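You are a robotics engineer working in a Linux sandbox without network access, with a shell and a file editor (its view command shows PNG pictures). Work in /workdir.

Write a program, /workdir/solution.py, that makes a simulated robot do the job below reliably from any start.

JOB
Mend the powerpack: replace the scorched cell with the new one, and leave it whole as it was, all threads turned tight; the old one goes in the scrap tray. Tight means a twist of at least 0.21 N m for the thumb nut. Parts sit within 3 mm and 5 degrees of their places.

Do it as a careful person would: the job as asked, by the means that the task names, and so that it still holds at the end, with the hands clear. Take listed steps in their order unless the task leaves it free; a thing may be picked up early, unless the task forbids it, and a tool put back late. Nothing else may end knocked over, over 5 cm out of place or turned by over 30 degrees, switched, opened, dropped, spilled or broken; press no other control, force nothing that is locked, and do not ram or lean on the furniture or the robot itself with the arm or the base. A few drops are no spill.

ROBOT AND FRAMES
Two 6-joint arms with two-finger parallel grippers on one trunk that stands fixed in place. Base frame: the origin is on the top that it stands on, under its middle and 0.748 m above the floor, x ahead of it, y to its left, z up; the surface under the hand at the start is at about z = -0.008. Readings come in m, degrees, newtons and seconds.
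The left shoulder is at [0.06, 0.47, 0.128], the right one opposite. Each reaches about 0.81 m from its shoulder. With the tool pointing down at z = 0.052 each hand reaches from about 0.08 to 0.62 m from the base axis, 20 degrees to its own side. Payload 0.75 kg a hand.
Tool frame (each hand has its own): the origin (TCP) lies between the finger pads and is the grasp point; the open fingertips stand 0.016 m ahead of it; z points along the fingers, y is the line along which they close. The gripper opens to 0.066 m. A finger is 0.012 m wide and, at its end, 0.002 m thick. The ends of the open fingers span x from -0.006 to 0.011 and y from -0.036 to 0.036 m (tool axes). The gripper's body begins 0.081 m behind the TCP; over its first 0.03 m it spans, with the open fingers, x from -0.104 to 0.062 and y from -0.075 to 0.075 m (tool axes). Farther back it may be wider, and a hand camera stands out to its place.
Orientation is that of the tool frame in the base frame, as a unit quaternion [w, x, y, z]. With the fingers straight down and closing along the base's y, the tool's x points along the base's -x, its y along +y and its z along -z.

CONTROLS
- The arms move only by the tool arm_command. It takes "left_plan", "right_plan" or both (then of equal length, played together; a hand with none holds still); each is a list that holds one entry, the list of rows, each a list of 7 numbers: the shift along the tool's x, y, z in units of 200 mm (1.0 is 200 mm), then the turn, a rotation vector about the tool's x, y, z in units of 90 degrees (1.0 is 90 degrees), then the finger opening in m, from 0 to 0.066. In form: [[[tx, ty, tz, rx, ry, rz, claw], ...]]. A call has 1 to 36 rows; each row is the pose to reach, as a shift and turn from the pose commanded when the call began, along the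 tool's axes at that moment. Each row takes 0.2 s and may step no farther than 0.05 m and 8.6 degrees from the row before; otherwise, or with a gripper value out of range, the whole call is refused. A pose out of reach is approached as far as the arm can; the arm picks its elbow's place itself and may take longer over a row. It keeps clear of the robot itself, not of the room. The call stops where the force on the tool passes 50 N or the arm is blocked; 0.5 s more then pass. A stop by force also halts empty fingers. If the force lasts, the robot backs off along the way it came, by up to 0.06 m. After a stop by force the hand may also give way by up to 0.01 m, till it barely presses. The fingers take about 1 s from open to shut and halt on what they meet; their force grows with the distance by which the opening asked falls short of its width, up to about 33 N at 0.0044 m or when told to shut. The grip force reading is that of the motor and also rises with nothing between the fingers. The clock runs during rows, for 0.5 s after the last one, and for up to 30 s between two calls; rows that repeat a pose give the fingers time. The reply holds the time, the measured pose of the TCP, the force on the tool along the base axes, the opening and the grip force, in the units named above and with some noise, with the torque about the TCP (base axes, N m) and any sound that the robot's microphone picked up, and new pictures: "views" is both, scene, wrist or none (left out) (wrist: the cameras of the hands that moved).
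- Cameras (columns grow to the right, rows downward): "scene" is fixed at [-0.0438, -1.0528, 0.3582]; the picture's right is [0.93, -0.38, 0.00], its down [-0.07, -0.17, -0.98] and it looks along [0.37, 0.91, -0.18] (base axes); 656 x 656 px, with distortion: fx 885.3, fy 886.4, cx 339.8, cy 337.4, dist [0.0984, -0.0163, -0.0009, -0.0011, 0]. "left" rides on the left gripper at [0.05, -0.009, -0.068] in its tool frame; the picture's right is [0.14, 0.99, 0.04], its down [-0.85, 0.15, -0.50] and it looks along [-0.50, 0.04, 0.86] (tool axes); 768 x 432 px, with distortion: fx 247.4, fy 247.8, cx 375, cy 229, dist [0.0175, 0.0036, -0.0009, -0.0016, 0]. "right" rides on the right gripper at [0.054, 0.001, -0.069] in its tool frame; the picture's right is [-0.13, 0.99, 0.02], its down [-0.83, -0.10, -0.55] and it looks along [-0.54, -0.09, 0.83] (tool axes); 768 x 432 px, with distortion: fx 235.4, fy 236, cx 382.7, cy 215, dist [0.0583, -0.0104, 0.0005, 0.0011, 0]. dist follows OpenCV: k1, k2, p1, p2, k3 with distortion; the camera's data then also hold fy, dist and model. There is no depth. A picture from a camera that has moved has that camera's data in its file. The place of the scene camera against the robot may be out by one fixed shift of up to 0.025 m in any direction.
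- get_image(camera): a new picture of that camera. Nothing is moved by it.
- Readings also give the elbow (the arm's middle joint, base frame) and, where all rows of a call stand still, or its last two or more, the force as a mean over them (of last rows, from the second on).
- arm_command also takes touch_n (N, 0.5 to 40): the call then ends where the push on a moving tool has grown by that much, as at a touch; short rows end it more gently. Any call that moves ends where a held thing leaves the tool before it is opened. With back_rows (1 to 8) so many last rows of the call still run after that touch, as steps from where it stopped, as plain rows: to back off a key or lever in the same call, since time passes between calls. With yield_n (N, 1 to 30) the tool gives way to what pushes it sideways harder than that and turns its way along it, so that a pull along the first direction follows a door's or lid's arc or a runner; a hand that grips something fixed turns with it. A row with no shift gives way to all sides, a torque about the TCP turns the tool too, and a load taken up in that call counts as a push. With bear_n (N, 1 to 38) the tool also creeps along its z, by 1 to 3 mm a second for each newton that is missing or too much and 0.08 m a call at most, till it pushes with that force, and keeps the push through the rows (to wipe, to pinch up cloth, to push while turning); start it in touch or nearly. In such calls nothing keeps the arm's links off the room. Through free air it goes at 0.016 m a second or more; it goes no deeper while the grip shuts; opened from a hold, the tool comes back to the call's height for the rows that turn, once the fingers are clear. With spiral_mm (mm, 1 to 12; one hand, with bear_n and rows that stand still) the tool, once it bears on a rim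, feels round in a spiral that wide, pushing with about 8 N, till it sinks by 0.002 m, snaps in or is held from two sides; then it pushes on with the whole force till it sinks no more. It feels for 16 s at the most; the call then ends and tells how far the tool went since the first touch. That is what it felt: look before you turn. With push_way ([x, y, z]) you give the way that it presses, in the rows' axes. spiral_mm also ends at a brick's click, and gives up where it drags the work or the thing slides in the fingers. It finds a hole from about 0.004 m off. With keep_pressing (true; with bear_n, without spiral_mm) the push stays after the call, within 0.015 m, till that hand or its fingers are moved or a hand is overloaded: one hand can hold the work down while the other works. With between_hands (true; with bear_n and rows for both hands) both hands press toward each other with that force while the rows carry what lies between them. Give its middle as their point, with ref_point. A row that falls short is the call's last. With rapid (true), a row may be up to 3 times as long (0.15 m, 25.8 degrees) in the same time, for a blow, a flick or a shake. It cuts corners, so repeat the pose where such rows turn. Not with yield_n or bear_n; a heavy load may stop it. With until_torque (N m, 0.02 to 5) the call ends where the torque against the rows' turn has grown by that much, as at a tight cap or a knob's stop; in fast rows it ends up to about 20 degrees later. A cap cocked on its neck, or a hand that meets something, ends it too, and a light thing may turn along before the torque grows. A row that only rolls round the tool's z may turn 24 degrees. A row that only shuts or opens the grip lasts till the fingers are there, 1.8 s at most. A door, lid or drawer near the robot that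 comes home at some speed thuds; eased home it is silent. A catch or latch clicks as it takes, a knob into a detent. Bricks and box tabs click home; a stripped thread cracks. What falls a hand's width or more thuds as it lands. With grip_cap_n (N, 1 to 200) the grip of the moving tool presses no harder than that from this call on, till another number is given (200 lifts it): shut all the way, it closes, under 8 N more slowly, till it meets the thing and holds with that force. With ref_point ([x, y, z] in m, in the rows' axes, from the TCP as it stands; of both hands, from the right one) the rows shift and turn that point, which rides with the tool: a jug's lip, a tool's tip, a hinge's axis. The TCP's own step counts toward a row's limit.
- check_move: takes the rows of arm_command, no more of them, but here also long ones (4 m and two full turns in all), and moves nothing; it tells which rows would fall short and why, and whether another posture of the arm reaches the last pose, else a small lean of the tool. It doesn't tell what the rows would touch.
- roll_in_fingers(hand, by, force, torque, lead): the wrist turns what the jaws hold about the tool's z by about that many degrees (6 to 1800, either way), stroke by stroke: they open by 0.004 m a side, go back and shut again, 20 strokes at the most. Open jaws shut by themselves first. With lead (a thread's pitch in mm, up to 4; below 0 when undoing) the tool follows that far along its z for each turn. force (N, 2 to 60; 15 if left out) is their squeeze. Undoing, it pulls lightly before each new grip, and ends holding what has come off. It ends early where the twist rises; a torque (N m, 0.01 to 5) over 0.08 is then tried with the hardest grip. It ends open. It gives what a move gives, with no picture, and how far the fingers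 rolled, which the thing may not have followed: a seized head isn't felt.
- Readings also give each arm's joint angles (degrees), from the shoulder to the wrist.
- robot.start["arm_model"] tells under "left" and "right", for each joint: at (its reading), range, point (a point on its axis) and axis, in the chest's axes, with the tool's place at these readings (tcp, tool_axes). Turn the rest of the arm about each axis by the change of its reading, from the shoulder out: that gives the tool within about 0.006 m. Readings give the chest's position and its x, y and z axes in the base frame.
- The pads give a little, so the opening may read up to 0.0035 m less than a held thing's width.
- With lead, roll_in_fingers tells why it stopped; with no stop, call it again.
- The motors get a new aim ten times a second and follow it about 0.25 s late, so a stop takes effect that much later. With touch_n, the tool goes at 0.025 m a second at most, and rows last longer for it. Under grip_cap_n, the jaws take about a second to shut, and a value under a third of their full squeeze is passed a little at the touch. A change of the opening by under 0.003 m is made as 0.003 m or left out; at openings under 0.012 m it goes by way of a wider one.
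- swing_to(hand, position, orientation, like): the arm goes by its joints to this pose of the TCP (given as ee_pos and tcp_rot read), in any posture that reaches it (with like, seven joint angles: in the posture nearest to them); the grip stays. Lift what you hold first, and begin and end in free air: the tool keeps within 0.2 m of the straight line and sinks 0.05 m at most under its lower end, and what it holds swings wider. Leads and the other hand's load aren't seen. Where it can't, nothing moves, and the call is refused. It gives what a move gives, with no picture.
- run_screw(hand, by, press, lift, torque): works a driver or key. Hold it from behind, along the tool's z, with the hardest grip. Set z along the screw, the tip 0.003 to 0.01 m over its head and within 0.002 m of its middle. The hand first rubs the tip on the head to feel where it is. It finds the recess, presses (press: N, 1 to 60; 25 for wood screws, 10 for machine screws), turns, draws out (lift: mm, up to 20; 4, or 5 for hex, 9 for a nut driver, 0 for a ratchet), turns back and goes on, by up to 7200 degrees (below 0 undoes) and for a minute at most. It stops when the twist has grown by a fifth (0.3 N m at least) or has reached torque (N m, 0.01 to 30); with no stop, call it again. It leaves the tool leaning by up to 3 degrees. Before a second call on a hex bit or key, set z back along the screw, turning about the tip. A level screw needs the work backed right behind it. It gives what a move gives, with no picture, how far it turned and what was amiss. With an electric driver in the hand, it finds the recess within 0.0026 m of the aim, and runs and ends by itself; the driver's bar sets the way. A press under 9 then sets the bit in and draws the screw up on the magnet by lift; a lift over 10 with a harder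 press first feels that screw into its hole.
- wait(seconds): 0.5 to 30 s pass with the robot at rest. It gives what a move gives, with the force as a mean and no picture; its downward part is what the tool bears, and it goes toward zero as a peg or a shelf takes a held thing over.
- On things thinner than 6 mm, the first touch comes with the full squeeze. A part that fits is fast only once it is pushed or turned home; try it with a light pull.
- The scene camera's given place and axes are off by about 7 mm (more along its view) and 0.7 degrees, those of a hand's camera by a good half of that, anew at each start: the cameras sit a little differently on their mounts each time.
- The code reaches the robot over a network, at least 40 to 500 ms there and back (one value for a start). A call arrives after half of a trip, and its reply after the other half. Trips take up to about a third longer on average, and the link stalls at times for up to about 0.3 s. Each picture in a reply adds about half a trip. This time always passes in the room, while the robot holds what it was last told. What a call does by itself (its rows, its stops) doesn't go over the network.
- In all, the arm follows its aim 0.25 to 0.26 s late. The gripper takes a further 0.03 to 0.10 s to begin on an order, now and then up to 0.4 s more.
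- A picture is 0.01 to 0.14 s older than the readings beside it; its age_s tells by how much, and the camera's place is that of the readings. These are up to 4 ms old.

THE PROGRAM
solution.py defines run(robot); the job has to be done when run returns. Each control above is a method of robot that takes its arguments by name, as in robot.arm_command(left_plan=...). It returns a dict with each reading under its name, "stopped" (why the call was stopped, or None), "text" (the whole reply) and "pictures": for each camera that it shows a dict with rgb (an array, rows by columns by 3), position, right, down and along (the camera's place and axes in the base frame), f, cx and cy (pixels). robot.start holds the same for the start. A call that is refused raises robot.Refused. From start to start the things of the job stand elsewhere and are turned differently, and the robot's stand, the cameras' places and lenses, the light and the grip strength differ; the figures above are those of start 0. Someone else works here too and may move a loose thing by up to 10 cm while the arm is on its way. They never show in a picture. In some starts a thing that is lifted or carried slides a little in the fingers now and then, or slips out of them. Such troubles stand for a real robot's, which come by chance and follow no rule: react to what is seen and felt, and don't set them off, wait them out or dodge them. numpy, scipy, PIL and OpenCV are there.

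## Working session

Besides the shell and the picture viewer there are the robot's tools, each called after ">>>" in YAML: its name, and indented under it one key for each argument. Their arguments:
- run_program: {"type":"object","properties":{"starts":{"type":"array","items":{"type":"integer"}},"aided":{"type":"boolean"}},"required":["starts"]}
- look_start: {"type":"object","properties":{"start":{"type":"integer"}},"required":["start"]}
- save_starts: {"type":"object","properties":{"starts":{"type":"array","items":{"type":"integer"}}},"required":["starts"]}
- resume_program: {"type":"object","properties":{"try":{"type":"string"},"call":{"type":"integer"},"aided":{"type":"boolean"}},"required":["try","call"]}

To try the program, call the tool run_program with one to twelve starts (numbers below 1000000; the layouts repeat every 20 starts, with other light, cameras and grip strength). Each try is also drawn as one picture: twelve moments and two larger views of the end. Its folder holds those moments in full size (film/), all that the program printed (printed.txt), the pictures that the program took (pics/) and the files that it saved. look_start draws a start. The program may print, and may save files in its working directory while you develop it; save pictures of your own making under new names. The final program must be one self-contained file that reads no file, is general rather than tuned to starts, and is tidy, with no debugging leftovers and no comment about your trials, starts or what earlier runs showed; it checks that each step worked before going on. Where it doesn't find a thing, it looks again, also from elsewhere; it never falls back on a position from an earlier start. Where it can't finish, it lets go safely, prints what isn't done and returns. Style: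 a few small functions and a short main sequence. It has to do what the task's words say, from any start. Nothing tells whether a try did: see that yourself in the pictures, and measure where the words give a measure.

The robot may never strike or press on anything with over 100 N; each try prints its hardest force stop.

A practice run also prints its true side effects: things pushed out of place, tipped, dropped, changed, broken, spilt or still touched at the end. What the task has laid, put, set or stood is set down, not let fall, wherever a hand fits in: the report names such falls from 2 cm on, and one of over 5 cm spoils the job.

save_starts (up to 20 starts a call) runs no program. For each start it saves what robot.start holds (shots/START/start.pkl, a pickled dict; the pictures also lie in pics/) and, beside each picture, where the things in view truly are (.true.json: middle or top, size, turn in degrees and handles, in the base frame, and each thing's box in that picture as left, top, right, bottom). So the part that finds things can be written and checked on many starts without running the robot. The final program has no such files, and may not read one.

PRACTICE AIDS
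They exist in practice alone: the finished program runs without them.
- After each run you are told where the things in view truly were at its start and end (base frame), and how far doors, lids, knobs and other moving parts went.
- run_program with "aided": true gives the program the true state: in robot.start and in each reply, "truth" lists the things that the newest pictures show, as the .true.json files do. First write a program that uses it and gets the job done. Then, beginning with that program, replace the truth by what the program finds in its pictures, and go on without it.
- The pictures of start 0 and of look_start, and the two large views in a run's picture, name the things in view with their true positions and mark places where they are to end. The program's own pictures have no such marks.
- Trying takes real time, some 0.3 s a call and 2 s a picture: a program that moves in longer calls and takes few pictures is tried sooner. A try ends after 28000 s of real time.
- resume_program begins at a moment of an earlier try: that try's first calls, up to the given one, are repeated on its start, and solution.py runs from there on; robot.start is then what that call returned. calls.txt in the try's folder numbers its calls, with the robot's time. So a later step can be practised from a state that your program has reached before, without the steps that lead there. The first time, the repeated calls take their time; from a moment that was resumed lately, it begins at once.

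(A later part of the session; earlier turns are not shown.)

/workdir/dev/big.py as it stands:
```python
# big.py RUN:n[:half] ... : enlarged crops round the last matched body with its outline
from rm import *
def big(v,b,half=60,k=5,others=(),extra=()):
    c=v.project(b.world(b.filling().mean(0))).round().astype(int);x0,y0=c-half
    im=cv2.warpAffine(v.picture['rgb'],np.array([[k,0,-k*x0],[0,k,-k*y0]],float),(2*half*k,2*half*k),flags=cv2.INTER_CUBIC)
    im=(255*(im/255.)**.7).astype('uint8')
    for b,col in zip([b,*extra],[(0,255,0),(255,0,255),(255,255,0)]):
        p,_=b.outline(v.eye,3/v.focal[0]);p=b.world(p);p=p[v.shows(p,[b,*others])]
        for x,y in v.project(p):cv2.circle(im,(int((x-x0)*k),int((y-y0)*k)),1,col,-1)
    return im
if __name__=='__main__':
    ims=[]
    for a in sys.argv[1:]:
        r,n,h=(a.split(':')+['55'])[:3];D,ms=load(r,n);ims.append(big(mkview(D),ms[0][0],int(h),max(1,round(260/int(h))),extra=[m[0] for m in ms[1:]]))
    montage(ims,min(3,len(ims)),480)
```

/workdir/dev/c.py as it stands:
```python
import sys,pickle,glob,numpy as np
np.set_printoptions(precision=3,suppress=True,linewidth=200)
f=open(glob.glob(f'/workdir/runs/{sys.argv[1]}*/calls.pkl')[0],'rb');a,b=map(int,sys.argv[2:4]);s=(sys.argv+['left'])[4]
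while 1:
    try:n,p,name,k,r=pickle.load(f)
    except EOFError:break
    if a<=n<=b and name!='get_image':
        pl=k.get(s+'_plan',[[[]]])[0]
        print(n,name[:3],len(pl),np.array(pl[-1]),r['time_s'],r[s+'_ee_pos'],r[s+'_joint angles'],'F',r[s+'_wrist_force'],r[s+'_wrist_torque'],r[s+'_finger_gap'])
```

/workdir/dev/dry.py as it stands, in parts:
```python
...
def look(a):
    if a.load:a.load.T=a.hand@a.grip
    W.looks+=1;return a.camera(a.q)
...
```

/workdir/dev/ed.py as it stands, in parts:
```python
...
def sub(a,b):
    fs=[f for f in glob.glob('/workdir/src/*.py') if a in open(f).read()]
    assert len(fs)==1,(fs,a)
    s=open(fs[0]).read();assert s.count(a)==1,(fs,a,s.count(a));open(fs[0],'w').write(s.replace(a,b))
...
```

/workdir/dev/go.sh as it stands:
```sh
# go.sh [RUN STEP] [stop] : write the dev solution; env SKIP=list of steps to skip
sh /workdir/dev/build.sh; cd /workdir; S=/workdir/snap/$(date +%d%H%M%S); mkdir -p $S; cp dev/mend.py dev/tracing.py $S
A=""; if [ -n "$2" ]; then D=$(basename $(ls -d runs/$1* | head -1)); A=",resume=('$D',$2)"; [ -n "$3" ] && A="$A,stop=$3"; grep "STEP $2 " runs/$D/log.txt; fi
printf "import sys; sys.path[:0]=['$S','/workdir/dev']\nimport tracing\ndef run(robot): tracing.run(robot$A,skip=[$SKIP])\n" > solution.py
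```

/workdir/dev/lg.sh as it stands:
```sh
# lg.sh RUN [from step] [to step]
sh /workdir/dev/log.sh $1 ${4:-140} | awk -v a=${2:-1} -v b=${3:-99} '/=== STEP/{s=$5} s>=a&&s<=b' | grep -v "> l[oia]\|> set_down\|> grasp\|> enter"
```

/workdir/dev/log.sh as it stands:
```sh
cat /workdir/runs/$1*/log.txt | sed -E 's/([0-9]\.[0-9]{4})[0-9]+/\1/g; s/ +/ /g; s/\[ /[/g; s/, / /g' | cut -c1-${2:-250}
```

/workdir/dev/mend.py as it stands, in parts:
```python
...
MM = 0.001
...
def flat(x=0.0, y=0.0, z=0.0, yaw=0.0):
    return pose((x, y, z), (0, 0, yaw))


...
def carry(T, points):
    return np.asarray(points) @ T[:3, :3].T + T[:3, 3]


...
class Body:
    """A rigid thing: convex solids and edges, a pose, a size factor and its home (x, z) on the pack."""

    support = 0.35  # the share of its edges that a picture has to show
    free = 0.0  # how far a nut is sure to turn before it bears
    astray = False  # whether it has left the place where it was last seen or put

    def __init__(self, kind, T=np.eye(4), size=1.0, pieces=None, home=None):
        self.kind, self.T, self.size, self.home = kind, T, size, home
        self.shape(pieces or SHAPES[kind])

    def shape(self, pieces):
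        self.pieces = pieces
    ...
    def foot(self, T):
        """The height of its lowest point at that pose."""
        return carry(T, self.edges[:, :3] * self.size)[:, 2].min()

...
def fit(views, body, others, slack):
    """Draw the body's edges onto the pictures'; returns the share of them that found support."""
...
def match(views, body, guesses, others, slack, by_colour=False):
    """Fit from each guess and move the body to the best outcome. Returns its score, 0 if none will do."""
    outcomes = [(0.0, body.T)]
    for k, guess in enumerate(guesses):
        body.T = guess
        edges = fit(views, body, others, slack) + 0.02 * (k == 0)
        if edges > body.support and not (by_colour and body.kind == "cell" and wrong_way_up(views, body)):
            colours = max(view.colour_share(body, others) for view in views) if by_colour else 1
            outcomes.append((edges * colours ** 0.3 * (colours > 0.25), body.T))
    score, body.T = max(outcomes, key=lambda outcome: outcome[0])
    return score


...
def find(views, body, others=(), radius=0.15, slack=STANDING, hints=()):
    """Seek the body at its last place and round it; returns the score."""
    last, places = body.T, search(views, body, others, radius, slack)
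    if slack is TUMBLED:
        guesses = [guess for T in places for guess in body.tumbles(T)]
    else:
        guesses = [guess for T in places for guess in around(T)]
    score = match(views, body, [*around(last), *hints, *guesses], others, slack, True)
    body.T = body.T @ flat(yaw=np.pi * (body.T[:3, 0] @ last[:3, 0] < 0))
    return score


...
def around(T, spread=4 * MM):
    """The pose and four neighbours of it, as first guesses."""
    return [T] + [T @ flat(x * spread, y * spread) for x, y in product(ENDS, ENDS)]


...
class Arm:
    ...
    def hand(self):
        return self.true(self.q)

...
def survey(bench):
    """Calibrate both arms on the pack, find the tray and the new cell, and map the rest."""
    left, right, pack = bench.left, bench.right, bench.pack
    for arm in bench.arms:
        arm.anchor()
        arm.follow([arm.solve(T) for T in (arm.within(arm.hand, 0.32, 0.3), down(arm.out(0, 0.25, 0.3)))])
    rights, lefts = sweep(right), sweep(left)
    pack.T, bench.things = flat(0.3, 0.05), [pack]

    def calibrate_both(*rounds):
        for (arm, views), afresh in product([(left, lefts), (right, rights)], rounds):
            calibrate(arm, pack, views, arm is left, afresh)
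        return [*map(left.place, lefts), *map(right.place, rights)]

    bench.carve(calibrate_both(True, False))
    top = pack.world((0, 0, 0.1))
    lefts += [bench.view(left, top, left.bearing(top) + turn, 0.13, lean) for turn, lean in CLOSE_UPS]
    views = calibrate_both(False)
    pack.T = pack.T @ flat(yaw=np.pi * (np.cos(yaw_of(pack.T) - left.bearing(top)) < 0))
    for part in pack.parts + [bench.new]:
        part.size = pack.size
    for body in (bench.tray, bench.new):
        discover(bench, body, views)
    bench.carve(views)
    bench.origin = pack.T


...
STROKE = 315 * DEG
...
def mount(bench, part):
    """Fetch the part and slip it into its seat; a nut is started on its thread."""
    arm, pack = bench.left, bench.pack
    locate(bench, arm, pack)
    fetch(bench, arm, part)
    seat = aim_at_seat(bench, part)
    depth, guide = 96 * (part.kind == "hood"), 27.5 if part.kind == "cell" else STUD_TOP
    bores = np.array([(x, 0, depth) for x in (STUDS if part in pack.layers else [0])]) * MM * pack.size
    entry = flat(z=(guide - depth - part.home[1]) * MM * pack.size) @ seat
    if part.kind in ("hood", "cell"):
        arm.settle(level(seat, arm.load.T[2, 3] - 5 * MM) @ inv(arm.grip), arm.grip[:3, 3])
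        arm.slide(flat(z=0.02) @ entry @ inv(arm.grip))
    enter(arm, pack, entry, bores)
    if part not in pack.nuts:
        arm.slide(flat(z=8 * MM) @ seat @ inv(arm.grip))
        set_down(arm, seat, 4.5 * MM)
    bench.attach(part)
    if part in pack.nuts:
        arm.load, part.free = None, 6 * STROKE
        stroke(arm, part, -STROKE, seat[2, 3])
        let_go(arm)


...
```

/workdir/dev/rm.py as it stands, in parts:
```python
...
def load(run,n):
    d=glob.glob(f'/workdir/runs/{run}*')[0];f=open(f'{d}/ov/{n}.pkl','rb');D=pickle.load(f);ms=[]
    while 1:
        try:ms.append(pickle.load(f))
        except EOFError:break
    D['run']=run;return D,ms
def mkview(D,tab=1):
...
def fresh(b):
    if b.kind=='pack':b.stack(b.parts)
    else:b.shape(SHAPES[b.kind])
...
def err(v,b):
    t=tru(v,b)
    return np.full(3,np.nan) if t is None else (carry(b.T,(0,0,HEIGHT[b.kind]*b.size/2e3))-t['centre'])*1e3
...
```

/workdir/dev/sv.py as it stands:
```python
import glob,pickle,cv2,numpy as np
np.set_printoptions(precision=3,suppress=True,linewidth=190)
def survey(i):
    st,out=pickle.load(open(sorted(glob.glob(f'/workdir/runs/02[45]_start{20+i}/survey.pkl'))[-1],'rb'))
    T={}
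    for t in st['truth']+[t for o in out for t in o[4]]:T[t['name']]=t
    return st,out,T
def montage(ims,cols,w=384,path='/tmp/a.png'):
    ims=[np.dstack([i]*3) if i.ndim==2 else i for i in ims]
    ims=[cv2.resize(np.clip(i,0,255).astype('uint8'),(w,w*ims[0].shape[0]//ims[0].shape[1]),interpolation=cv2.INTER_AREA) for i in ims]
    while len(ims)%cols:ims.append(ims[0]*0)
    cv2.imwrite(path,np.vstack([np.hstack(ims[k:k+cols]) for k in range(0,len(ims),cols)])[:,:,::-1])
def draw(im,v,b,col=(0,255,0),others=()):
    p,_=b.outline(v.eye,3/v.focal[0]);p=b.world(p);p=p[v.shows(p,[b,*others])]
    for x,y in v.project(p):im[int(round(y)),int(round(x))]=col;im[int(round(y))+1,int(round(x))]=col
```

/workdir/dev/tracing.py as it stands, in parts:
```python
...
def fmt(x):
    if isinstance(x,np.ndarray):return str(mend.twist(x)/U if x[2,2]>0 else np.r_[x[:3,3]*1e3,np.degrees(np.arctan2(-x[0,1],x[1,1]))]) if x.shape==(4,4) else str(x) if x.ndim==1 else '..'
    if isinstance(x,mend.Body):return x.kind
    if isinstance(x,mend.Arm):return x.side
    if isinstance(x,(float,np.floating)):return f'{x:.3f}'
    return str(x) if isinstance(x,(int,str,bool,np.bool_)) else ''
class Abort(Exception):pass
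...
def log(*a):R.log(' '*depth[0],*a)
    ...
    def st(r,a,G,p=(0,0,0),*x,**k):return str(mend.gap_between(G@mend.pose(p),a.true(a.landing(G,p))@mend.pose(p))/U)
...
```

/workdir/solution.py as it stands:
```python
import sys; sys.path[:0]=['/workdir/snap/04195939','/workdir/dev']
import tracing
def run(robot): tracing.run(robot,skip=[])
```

```bash
cd /workdir/dev; python big.py 055_start66:138 >/dev/null; sh lg.sh 055_start66 17 18 200 | tail -42
```

```text
[604 p137] stroke -18 tq 0.08 free -218 [254.6 35.9 135.1 -141.1] gap 0.026 lag[-2.1 -0.2]
[605 p137] stroke -18 tq 0.03 free -236 [254.3 36. 135.2 -158.7] gap 0.026 lag[-2.1 -0.6]
[606 p137] stroke -18 tq 0.06 free -254 [253.9 35.9 135.2 -177. ] gap 0.026 lag[-2.1 -0.3]
[607 p137] stroke -18 tq 0.06 free -272 [253.9 35.9 135.1 165.1] gap 0.026 lag[-2.1 -0.3]
[608 p137] stroke -18 tq 0.09 free -290 [254. 36. 135.2 147.2] gap 0.026 lag[-2.1 -0.4]
[609 p137] stroke -18 tq 0.06 free -299 [254.2 36.2 135.1 138.3] gap 0.026 lag[-2.1 -0.6]
[611 p137] stroke -18 tq 0.05 free -317 [254.8 36.4 135. 75.2] gap 0.026 lag[-2.1 -0.4]
[612 p137] stroke -18 tq 0.09 free -335 [255.1 36.3 135.1 57.3] gap 0.026 lag[-2.1 -0.6]
[613 p137] stroke -18 tq 0.04 free -353 [255.3 36.3 135.1 39.2] gap 0.026 lag[-2.1 -0.3]
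[614 p137] stroke -18 tq 0.09 free -371 [255.5 36.2 135.2 21.3] gap 0.026 lag[-2.1 -0.5]
[615 p137] stroke -18 tq 0.09 free -389 [255.5 36.2 135.2 3.6] gap 0.026 lag[-2.1 -0.7]
[616 p137] stroke -18 tq 0.06 free -407 [255.5 36.1 135.2 -14.8] gap 0.026 lag[-2.1 -0.3]
[617 p137] stroke -18 tq 0.1 free -425 [255.6 36.2 135.2 -32.7] gap 0.026 lag[-2.1 -0.6]
[618 p137] stroke -18 tq 0.04 free -443 [255.6 36.3 135.2 -51. ] gap 0.026 lag[-2.1 -0.3]
[619 p137] stroke -18 tq 0.05 free -461 [255.5 36.2 135.2 -68.8] gap 0.026 lag[-2.1 -0.4]
[620 p137] stroke -18 tq 0.06 free -479 [255.3 36.2 135.2 -86.5] gap 0.026 lag[-2.1 -0.7]
[621 p137] stroke -18 tq 0.05 free -497 [255. 36.2 135.2 -105. ] gap 0.026 lag[-2.1 -0.3]
[622 p137] stroke -18 tq 0.08 free -515 [254.7 36.1 135.2 -122.7] gap 0.026 lag[-2.1 -0.6]
[623 p137] stroke -18 tq 0.05 free -533 [254.6 36. 134.9 -140.9] gap 0.026 lag[-2.1 -0.5]
[624 p137] stroke -18 tq 0.07 free -551 [254.4 36. 134.9 -158.9] gap 0.026 lag[-2.1 -0.5]
[625 p137] stroke -18 tq 0.08 free -569 [254.3 36.1 134.9 -176.9] gap 0.026 lag[-2.1 -0.5]
[626 p137] stroke -18 tq 0.07 free -587 [254. 36.3 134.9 165.3] gap 0.026 lag[-2.1 -0.6]
[627 p137] stroke -18 tq 0.06 free -605 [254.1 36.3 135. 147. ] gap 0.026 lag[-2.1 -0.3]
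[628 p137] stroke -18 tq 0.06 free -614 [254.1 36.4 135. 138.1] gap 0.026 lag[-2.1 -0.3]
[630 p137] stroke -18 tq 0.08 free -632 [254.5 35.8 135.4 75. ] gap 0.026 lag[-2. -0.3]
[631 p137] stroke -18 tq 0.07 free -650 [254.6 35.8 135.4 57.4] gap 0.026 lag[-2.1 -0.7]
[632 p137] stroke -18 tq 0.29 free -668 [254.7 35.8 135.3 40.3] gap 0.026 lag[-2.1 -1.6]
[634 p137] stroke -6 tq 0.41 free -674 [254.7 35.8 135.3 34.1] gap 0.026 lag[-1.2 -1.3]
[635 p137] === STEP 18 put_pack_back t1545 cpu137
[637 p138] match pack 0.62 c0.63 d [1.5 1.7 -0.6 -0. 0.2 0.3] err[10.7 -6.9 2.2] tilt0 
[639 p139] match pack 0.59 c0.57 d [0.8 -0.3 -0.1 -0. -0.1 -0.1] err[11.2 -7.8 2.5] tilt0 
[642 p139] settle [-0.2 0.3 -0. -0.1 -0. 0.1]
[644 p139] dip [-0.5 -0.3 -1. -0.1 0. 0.1] lag-0.25
[645 p139] set_claw gap 0.0555
[646 p139] haul [-0.8 -1.2 0.3 -0.1 -0.1 -1.3] lag-2.90
[649 p140] match pack 0.72 c0.65 d [-13.2 -0. -0.5 -0.7 -0.1 -180. ] err[2. 1.9 1.8] tilt0 
[651 p141] match pack 0.71 c0.52 d [0.2 -0.3 -0.2 -0. 0.2 -0.1] err[2.8 1.2 2.2] tilt0 
[652 p141] settle [-0.3 0.1 0. -0.2 0. 0.1]
[654 p141] dip [0.3 0.4 -0.1 -0.1 0.1 0. ] lag-0.14
[655 p141] set_claw gap 0.0555
[656 p141] haul [0.1 -0.9 -0.4 0.1 -0.1 -0.1] lag-1.15
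[659 p142] match pack 0.73 c0.63 d [-2.3 0.5 -0.1 -0. 0.4 0.1] err[2.4 1.5 2.4] tilt0 
```

View /tmp/a.png

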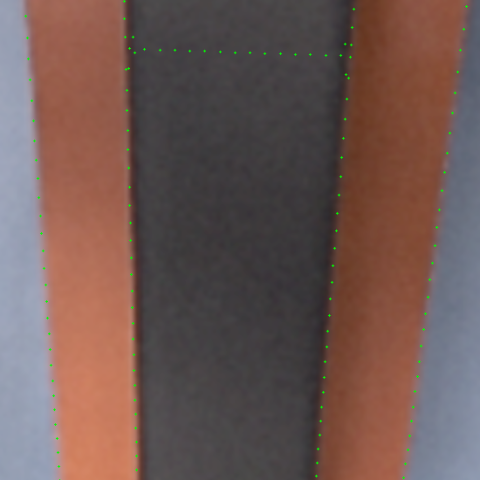

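```bash
cd /workdir/dev; sh lg.sh 055_start66 17 18 200 | head -52; cat > /tmp/t1.py <<'E'
from rm import *
D,ms=load('055_start66',138);v=mkview(D)
b,T0,g,o,a,k,s=ms[0];fresh(b)
for dx in range(-24,25,4):
    s=match([v],b,[T0@flat(dx*MM)],o,*a,**k);print(dx,round(s,2),err(v,b))
E
cp /tmp/t1.py t_len.py; python t_len.py; python c.py 055_start66 137 140 >/dev/null
```

```text
[551 p129] === STEP 17 put_on nut t1366 cpu132
[553 p130] match pack 0.69 c0.57 d [4.7 -1.2 -0.1 -0. -0.3 -0.2] err[2.3 1.4 2.6] tilt0 
[555 p131] match nut 0.87 c1.00 d [-0.1 0.4 -0.2 -0. -0. -1.8] err[-1.8 4.6 3.1] tilt0 
[557 p132] match nut 0.88 c1.00 d [0.1 -0.1 0. -0. -0. 0.3] err[-1.6 4.6 3.1] tilt0 
[558 p132] settle [0.4 0.4 -0. 0.1 0.1 -0. ]
[560 p132] dip [0.1 0.4 0.4 0.2 -0.2 0.1] lag0.03
[561 p132] set_claw gap 0.026
[563 p133] match nut 0.83 c1.00 d [-0.1 -0. -0.5 0.1 -0.1 -0. ] err[-1.7 4.3 3.8] tilt6 
[563 p133] check_load x1.3 z8.8 pitch-0.1
[565 p134] match nut 0.69 c1.00 d [-0.1 -0. -0. 0. 0.3 0. ] err[1.9 2.3 2.9] tilt0 
[565 p134] check_load x1.4 z8.8 pitch-0.4
[565 p134] match pack 0.72 c0.41 d [-0.4 -0.2 -0.5 0. -0.1 0.2] err[1.5 1.9 2.4] tilt0 
[565 p134] match stud 0.62 c0.00 d [0.6 -0.2 -0. -0. -0. -0. ] 
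[567 p134] settle [-0.6 0.2 0. 0.1 -0.2 -0. ]
[568 p134] dip [-0.3 0. -5.7 0.5 0.1 -0. ] lag0.46
[569 p135] match nut 0.72 c1.00 d [-0.1 -0. -0. -0.1 0.7 0. ] err[1.9 2.7 2.9] tilt0 
[569 p135] check_load x1.4 z8.8 pitch-1.1
[570 p135] stroke -315 tq 0.06 free 1591 [253.6 35. 143.2 138. ] gap 0.026 lag[-0. -0.6]
[574 p136] match pack 0.72 c0.68 d [1.3 1.5 -0.4 0. 0.3 -0.9] err[2.9 1.4 2.3] tilt0 
[576 p137] match nut 0.86 c1.00 d [0.8 1.6 6.8 -0.2 -0. 15.2] err[2.3 2.5 3.5] tilt0 
[577 p137] settle [0.3 0.2 0. -0.2 -0.1 -0.2]
[580 p137] dip [0.3 0.5 -2.1 0.1 -0.1 0. ] lag-0.42
[581 p137] set_claw gap 0.026
[582 p137] stroke -1591 tq 0.07 free 1276 [253.6 36.3 135.7 138. ] gap 0.026 lag[-1.4 -0.3]
[584 p137] stroke -1276 tq 0.07 free 961 [254.6 35.2 136.3 138. ] gap 0.026 lag[-0.8 -0.3]
[586 p137] stroke -961 tq 0.09 free 646 [254.5 35.4 135.9 138. ] gap 0.026 lag[-1.3 -0.3]
[588 p137] stroke -646 tq 0.09 free 331 [254.1 34.9 136. 138.1] gap 0.026 lag[-1.3 -0.4]
[590 p137] stroke -331 tq 0.07 free 16 [254.2 35.8 135.2 138.2] gap 0.026 lag[-1.7 -0.5]
[592 p137] stroke -18 tq 0.1 free -2 [254.9 36.2 135.1 75.4] gap 0.026 lag[-2.1 -0.6]
[593 p137] stroke -18 tq 0.06 free -20 [255.2 36. 135.1 57.2] gap 0.026 lag[-2.1 -0.4]
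[594 p137] stroke -18 tq 0.01 free -38 [255.2 35.9 135.2 39.2] gap 0.026 lag[-2.1 -0.5]
[595 p137] stroke -18 tq 0.03 free -56 [255.4 35.9 135.2 21.3] gap 0.026 lag[-2.1 -0.5]
[596 p137] stroke -18 tq 0.06 free -74 [255.6 35.9 135.4 3.2] gap 0.026 lag[-2.1 -0.4]
[597 p137] stroke -18 tq 0.06 free -92 [255.6 35.9 135.4 -14.6] gap 0.026 lag[-2. -0.6]
[598 p137] stroke -18 tq 0.05 free -110 [255.6 35.8 135.4 -32.9] gap 0.026 lag[-2. -0.2]
[599 p137] stroke -18 tq 0.08 free -128 [255.5 35.9 135.3 -50.8] gap 0.026 lag[-2. -0.4]
[600 p137] stroke -18 tq 0.06 free -146 [255.5 35.9 135.4 -68.7] gap 0.026 lag[-2. -0.4]
[601 p137] stroke -18 tq 0.06 free -164 [255.2 35.9 135.3 -86.6] gap 0.026 lag[-2. -0.6]
[602 p137] stroke -18 tq 0.07 free -182 [255. 35.8 135.1 -104.8] gap 0.026 lag[-2.2 -0.5]
[603 p137] stroke -18 tq 0.07 free -200 [254.8 35.8 135.1 -123. ] gap 0.026 lag[-2.1 -0.3]
[604 p137] stroke -18 tq 0.08 free -218 [254.6 35.9 135.1 -141.1] gap 0.026 lag[-2.1 -0.2]
[605 p137] stroke -18 tq 0.03 free -236 [254.3 36. 135.2 -158.7] gap 0.026 lag[-2.1 -0.6]
[606 p137] stroke -18 tq 0.06 free -254 [253.9 35.9 135.2 -177. ] gap 0.026 lag[-2.1 -0.3]
[607 p137] stroke -18 tq 0.06 free -272 [253.9 35.9 135.1 165.1] gap 0.026 lag[-2.1 -0.3]
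[608 p137] stroke -18 tq 0.09 free -290 [254. 36. 135.2 147.2] gap 0.026 lag[-2.1 -0.4]
[609 p137] stroke -18 tq 0.06 free -299 [254.2 36.2 135.1 138.3] gap 0.026 lag[-2.1 -0.6]
[611 p137] stroke -18 tq 0.05 free -317 [254.8 36.4 135. 75.2] gap 0.026 lag[-2.1 -0.4]
[612 p137] stroke -18 tq 0.09 free -335 [255.1 36.3 135.1 57.3] gap 0.026 lag[-2.1 -0.6]
[613 p137] stroke -18 tq 0.04 free -353 [255.3 36.3 135.1 39.2] gap 0.026 lag[-2.1 -0.3]
[614 p137] stroke -18 tq 0.09 free -371 [255.5 36.2 135.2 21.3] gap 0.026 lag[-2.1 -0.5]
[615 p137] stroke -18 tq 0.09 free -389 [255.5 36.2 135.2 3.6] gap 0.026 lag[-2.1 -0.7]
[616 p137] stroke -18 tq 0.06 free -407 [255.5 36.1 135.2 -14.8] gap 0.026 lag[-2.1 -0.3]
-24 0.62 [-5.6  8.8  2.1]
-20 0.62 [-5.6  8.8  2.1]
-16 0.62 [-4.   7.3  2.4]
-12 0.73 [2.  1.5 2.2]
-8 0.75 [2.6 0.9 1.9]
-4 0.62 [ 4.1 -0.6  0.2]
0 0.62 [10.7 -6.9  1.9]
4 0.61 [11.5 -7.7  1.3]
8 0.57 [13.5 -9.6  1.9]
12 0.52 [ 16.3 -12.2   1.8]
16 0.49 [ 19.1 -15.    2.1]
20 0.48 [ 24.  -19.7   1.6]
24 0.45 [ 26.6 -22.1   1.7]
```

View /tmp/a.png

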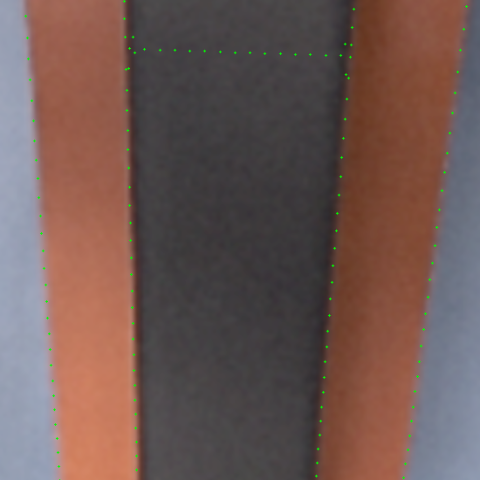

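```bash
cd /workdir/dev; cat c.py | head -20; cat rec.py; for d in ../runs/051* ../runs/055*; do echo $d; grep -A1 'STEP \(3\|4\|17\|18\) ' $d/log.txt | grep -v '^--' | grep -v 'STEP' | cut -c1-140;  grep -A3 'STEP \(3\|4\) ' $d/log.txt | grep 'match pack' | cut -c1-140; done
```

```text
import sys,pickle,glob,numpy as np
np.set_printoptions(precision=3,suppress=True,linewidth=200)
f=open(glob.glob(f'/workdir/runs/{sys.argv[1]}*/calls.pkl')[0],'rb');a,b=map(int,sys.argv[2:4]);s=(sys.argv+['left'])[4]
while 1:
    try:n,p,name,k,r=pickle.load(f)
    except EOFError:break
    if a<=n<=b and name!='get_image':
        pl=k.get(s+'_plan',[[[]]])[0]
        print(n,name[:3],len(pl),np.array(pl[-1]),r['time_s'],r[s+'_ee_pos'],r[s+'_joint angles'],'F',r[s+'_wrist_force'],r[s+'_wrist_torque'],r[s+'_finger_gap'])
"""dev only: records calls and replies"""
import pickle, numpy as np, time
np.set_printoptions(precision=2,suppress=True,linewidth=200)
class Rec:
    def __init__(s,robot):
        s.r=robot;s.start=robot.start;s.Refused=robot.Refused;s.n=0;s.npic=0;s.f=open('calls.pkl','wb');s.truth={};s.logf=open('log.txt','w');s.last=robot.start;s.t=0;s.truth_now=[]
    def log(s,*a):
        print(f'[{s.n} p{s.npic}]',*a,file=s.logf,flush=True)
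    def __getattr__(s,name):
        def call(**k):
            s.n+=1
            try: r=getattr(s.r,name)(**k)
            except s.Refused as e:
                s.log('REFUSED',name,e);raise
            if r.get('pictures'):s.npic+=1;s.truth_now=r.get('truth') or []
            s.last=r;s.t=r.get('time_s',s.t)
            pickle.dump((s.n,s.npic,name,k,{a:b for a,b in r.items() if a!='pictures'}),s.f);s.f.flush()
            extra=[l for l in r['text'].split('\n') if not l.startswith(('left_','right_','chest','time_s','left joints','right joints','taken','head'))]
            extra=[l for l in extra if not l.startswith("stops so far")]
            if r.get("stopped") or (extra and name!='check_move'):s.log(name,'STOP' if r.get('stopped') else '',' | '.join(extra) or r.get('stopped'))
            return r
        return call
../runs/051_start62
[105 p34]  spot [480.  490.   -6.1   0.    0.    0. ]
[143 p38]  spot [420.  430.   -6.1   0.    0.    0. ]
[516 p115]  > locate  left pack t1287
[601 p123]  > locate  left pack t1472
[107 p35]   match pack 0.72 c0.64 d [ 0.1  0.4  0.2  0.1 -0.   0.1] err[-1.  -0.9  1. ] tilt0 
[145 p39]   match pack 0.83 c0.89 d [ 0.7 -0.  -0.1  0.1  0.1  0.2] err[-0.9 -1.7  0.7] tilt0 
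../runs/051_start65
[107 p34]  spot [480.  490.   -3.8   0.    0.    0. ]
[146 p38]  spot [420.  430.   -3.8   0.    0.    0. ]
[526 p125]  > locate  left pack t1392
[605 p133]  > locate  left pack t1578
[109 p35]   match pack 0.70 c0.53 d [-2.3  0.1 -0.4  0.1  0.3 -0.2] err[-0.2 -0.2 -0.9] tilt0 
[148 p39]   match pack 0.83 c0.79 d [-1.7 -0.2 -0.7  0.1  0.3  0.2] err[-0.2 -0.2 -1.1] tilt0 
../runs/055_start63
[103 p34]  spot [360.  490.   -9.5   0.    0.    0. ]
[141 p38]  spot [420.  420.   -9.5   0.    0.    0. ]
[516 p122]  > locate  left pack t1331
[584 p130]  > locate  left pack t1497
[106 p35]   match pack 0.72 c0.57 d [ 0.4 -1.  -0.3 -0.2  0.2 -0.1] err[-12.5  -4.4  -0.3] tilt0 
[143 p39]   match pack 0.80 c0.82 d [-0.8 -0.3 -0.5 -0.2  0.3  0.1] err[-12.2  -5.3  -0.7] tilt0 
../runs/055_start66
[118 p36]  spot [360.  490.    0.3   0.    0.    0. ]
[156 p40]  spot [380.  430.    0.3   0.    0.    0. ]
[551 p129]  > locate  left pack t1366
[635 p137]  > locate  left pack t1545
[120 p37]   match pack 0.70 c0.56 d [-0.3  1.3 -0.3  0.7  0.1  0.3] err[2.4 1.5 2.3] tilt0 
[158 p41]   match pack 0.79 c0.85 d [-0.6  0.3 -0.   0.2  0.2 -0.2] err[1.7 1.  2.8] tilt0 
../runs/055_start68
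[120 p36]  spot [480.  490.   -4.1   0.    0.    0. ]
[157 p40]  spot [360.  520.   -4.1   0.    0.   30. ]
[512 p120]  > locate  left pack t1361
[563 p128]  > locate  left pack t1496
[122 p37]   match pack 0.82 c0.90 d [ 0.3 -1.9 -0.2 -0.4  0.2 -0.2] err[4.7 2.9 1. ] tilt0 
[160 p41]   match pack 0.78 c0.87 d [-0.6 -1.2 -0.1 -0.5  0.2  0.2] err[4.6 4.  1. ] tilt0 
../runs/055_start72
[117 p36]  spot [480.  490.   -7.6   0.    0.    0. ]
[157 p40]  spot [420.  430.   -7.6   0.    0.    0. ]
[551 p119]  > locate  left pack t1408
[628 p127]  > locate  left pack t1597
[119 p37]   match pack 0.69 c0.52 d [-0.4 -0.1  0.1 -0.2  0.2  0.2] err[1.9 5.3 1.9] tilt0 
[159 p41]   match pack 0.79 c0.79 d [-0.4 -1.   0.1 -0.5  0.2 -0.1] err[2.  5.1 1.8] tilt0 
../runs/055_start77
[115 p36]  spot [320.  490.   -6.2  -0.   -0.  -90. ]
[154 p40]  spot [420.  420.   -6.2   0.    0.    0. ]
[501 p124]  > locate  left pack t1339
[558 p132]  > locate  left pack t1504
[117 p37]   match pack 0.72 c0.59 d [-0.3 -1.6 -0.2 -0.1  0.3 -0.5] err[-3.6 -1.7  3. ] tilt0 
[156 p41]   match pack 0.80 c0.86 d [-1.5  2.1 -0.2  0.1  0.3  1.2] err[-3.8 -2.6  2.9] tilt0 
```

```bash
cd /workdir/dev; for d in ../runs/051* ../runs/055*; do echo $d; grep -A2 'STEP \(17\|18\) ' $d/log.txt | grep 'match pack' | cut -c1-140; done; python c.py 055_start66 629 637 | cut -c1-260
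```

```text
../runs/051_start62
[518 p116]   match pack 0.78 c0.98 d [ 6.7 -3.   0.1 -0.4 -0.2  0.2] err[-0.4 -1.8  0.4] tilt0 
[603 p124]   match pack 0.73 c0.66 d [-3.3  0.6 -0.1 -0.4  0.1  0.6] err[-0.6 -1.6  0.4] tilt0 
../runs/051_start65
[529 p126]   match pack 0.68 c0.53 d [-0.8  3.2 -0.9  0.9  0.2 -1.1] err[ 0.8 -0.3 -1.7] tilt0 
[608 p134]   match pack 0.72 c0.62 d [-0.4  3.  -1.   0.9  0.4 -0.4] err[ 0.1  0.2 -2.1] tilt0 
../runs/055_start63
[519 p123]   match pack 0.62 c0.56 d [ 0.2 -4.2 -0.6 -1.2  0.2  0.4] err[-14.3  -5.3  -1.3] tilt0 
[587 p131]   match pack 0.67 c0.63 d [-2.1 -3.6 -0.  -1.3  0.6 -0.6] err[-13.2  -4.7  -1.7] tilt0 
../runs/055_start66
[553 p130]   match pack 0.69 c0.57 d [ 4.7 -1.2 -0.1 -0.  -0.3 -0.2] err[2.3 1.4 2.6] tilt0 
[637 p138]   match pack 0.62 c0.63 d [ 1.5  1.7 -0.6 -0.   0.2  0.3] err[10.7 -6.9  2.2] tilt0 
../runs/055_start68
[514 p121]   match pack 0.76 c0.89 d [ 4.   1.2 -0.4 -0.2  0.3 -1.1] err[5.6 2.3 0.7] tilt0 
[565 p129]   match pack 0.80 c0.86 d [-7.2 -0.7 -0.4 -0.3  0.5 -0.5] err[5.2 2.1 0.3] tilt0 
../runs/055_start72
[553 p120]   match pack 0.64 c0.51 d [-2.8  0.9  0.   0.7  0.4  0.1] err[1.6 5.6 1.2] tilt0 
[630 p128]   match pack 0.68 c0.61 d [-7.5  5.9 -0.2  0.8  0.4  1.9] err[1.9 6.1 0.8] tilt0 
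../runs/055_start77
[503 p125]   match pack 0.69 c0.58 d [-2.  -1.9 -0.2 -0.7  0.5  0.7] err[-4.6 -2.5  2.1] tilt0 
[560 p133]   match pack 0.73 c0.65 d [-1.6 -2.4 -0.1 -0.7  0.6 -0.4] err[-4.4 -1.6  1.9] tilt0 
629 arm 19 [ 0.    -0.001  0.033  0.    -0.009  0.5    0.   ] 1537.8 [0.2498, 0.0317, 0.1351] [66.0, 24.4, 0.0, 73.6, 1.5, 81.3, 157.5] F [-2.6, 5.0, 1.4] [-0.35, -0.37, -0.02] 0.026
630 arm 3 [ 0.     0.001 -0.03   0.004  0.007  0.2    0.   ] 1538.9 [0.2499, 0.0317, 0.1351] [66.0, 24.4, 0.0, 73.6, 1.4, 81.3, 139.9] F [1.8, -5.5, -0.6] [-0.15, -0.17, 0.08] 0.026
631 arm 3 [-0.    -0.     0.001 -0.    -0.     0.2    0.   ] 1540.1 [0.25, 0.0316, 0.1351] [66.0, 24.4, 0.0, 73.6, 1.3, 81.3, 122.2] F [1.5, -4.6, 0.5] [-0.2, -0.13, 0.07] 0.026
632 arm 3 [-0.    -0.     0.001 -0.    -0.     0.2    0.   ] 1541.2 [0.2501, 0.0316, 0.1351] [66.0, 24.4, 0.0, 73.6, 1.3, 81.3, 105.1] F [1.3, -2.9, -0.3] [-0.07, -0.08, 0.29] 0.026
633 arm 4 [-0.018  0.046  0.201 -0.061 -0.012  0.065  0.   ] 1542.6 [0.25, 0.0315, 0.1349] [66.0, 24.3, 0.0, 73.8, 1.4, 81.1, 99.4] F [7.3, -16.7, 29.5] [0.34, -0.02, 0.41] 0.026
634 arm 2 [ 0.01  -0.031 -0.175  0.054  0.008  0.001  0.   ] 1543.5 [0.2501, 0.0316, 0.135] [66.0, 24.3, 0.0, 73.8, 1.4, 81.1, 98.8] F [1.2, -3.1, 0.5] [0.48, 0.03, 0.32] 0.026
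635 arm 3 [ 0.    -0.001 -0.001  0.003 -0.002 -0.014  0.037] 1544.9 [0.2501, 0.0316, 0.135] [66.0, 24.3, 0.0, 73.8, 1.4, 81.1, 98.7] F [0.5, -0.2, -1.3] [-0.15, -0.06, -0.03] 0.037
636 arm 23 [ 0.145  0.562 -0.437  0.005  0.007  0.874  0.066] 1550.1 [0.167, 0.1106, 0.2192] [72.5, 2.5, 0.0, 88.7, 1.8, 88.2, 27.2] F [4.1, -10.4, 4.3] [0.18, 0.03, 0.01] 0.066
```

```bash
cd /workdir/dev; cat ed.py; cat exp52.py 2>/dev/null | head -30; python - <<'E'
from ed import *
sub('part.free = None, 6 * STROKE','part.free = None, 4.5 * STROKE')
sub('''    score = match(views, body, [*around(last), *hints, *guesses], others, slack, True)
''','''    score = match(views, body, [*around(last), *hints, *guesses], others, slack, True)
    if score:  # long edges say nothing of the place along them
        score = match(views, body, [body.T @ flat(x * MM) for x in (0, 6, -6, 12, -12, 18, -18)], others, slack, True)
''')
sub('''        edges = fit(views, body, others, slack) + 0.02 * (k == 0)
''','''        edges = fit(views, body, others, slack) + 0.02 * (k == 0) - 25 * max(body.floor - body.foot(body.T), 0)
''')
sub('''    free = 0.0  # how far''','''    floor = -1.0  # the height under which it is not likely to reach
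    free = 0.0  # how far''')
sub('''        part.size = pack.size
''','''        part.size, part.floor = pack.size, bench.table - 4 * MM
''')
E
cat > exp56.py <<'E'
import tracing,mend,numpy as np
from tracing import log
ins=tracing.install
def install(robot):
    R=ins(robot)
    def peek(tag,a):
        v=a.look();ts=[t for t in R.truth_now if 'nut' in t['name']];b=[t for t in R.truth_now if 'base' in t['name']]
        if not ts or not b:return
        t=min(ts,key=lambda t:np.linalg.norm(t['centre'][:2]-a.hand[:2,3]))
        log('PEEK',tag,'nut',np.array(t['centre'])*1e3,'inhand',mend.carry(np.linalg.inv(a.hand),t['centre'])*1e3,'base',np.array(b[0]['centre'])*1e3,{k:x for k,x in b[0].items() if 'turn' in k or 'yaw' in k},tracing.fmt(a.hand))
    on=[0];ti=mend.tighten;rg=mend.regrip;st=mend.stroke
    def tighten(a,n):
        on[0]=1;peek('begin',a)
        try:ti(a,n)
        finally:on[0]=0
        peek('end',a)
    def regrip(a,w):
        if on[0]:peek('pre',a)
        rg(a,w)
        if on[0]:peek('post',a)
    def stroke(a,n,t,h,force=0.0):
        if on[0] and force:peek('before force',a)
        r=st(a,n,t,h,force)
        if on[0] and force:peek('force',a)
        return r
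    mend.tighten,mend.regrip,mend.stroke=tighten,regrip,stroke
    return R
tracing.install=install
E
sh go.sh; cd ..; sed -i 's/^import tracing/import tracing,exp56/' solution.py; cat solution.py; cd dev; timeout 550 python dry.py "[1]" "[0]" 0 0 | tail -5
```

```text
import glob
def sub(a,b):
    fs=[f for f in glob.glob('/workdir/src/*.py') if a in open(f).read()]
    assert len(fs)==1,(fs,a)
    s=open(fs[0]).read();assert s.count(a)==1,(fs,a,s.count(a));open(fs[0],'w').write(s.replace(a,b))
def cut(a,z,b):
    """replace from a up to (not including) z"""
    fs=[f for f in glob.glob('/workdir/src/*.py') if a in open(f).read()]
    assert len(fs)==1,(fs,a)
    s=open(fs[0]).read();assert s.count(a)==1,a;i=s.index(a);j=s.index(z,i+1) if z else len(s);open(fs[0],'w').write(s[:i]+b+s[j:])
import mend,tracing,numpy as np
from mend import *
en,pk=mend.enter,mend.peck;E0=[0];L=[]
def peck(arm,pack,entry,bores):
    r=pk(arm,pack,entry,bores);d=(carry(entry,bores)-carry(arm.load.T,bores))[:,2]*1e3
    L.append(f'{(twist(inv(E0[0])@entry)/tracing.U)[[0,1,5]]}{d.round().astype(int)}'.replace('  ',' '));return r
def enter(arm,pack,entry,bores):
    E0[0]=entry
    for off in [(0,0,0),(0,0,0),(2,0,0),(-2,0,0),(0,2,0),(0,-2,0),(0,0,1),(0,0,-1)]:
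        L.clear()
        try:en(arm,pack,entry@flat(off[0]*MM,off[1]*MM,0,off[2]*DEG),bores)
        except Trouble as e:print(e)
        print(len(L),*L,f'pitch{arm.grip[0,2]/DEG:.0f}')
    raise tracing.Abort
mend.enter=enter;mend.peck=peck
import sys; sys.path[:0]=['/workdir/snap/04211701','/workdir/dev']
import tracing,exp56
def run(robot): tracing.run(robot,skip=[])
1 0 ok 31s rows 2205 looks 90 least 1 put on handle left [165.  42.  92.] [] 0 
```

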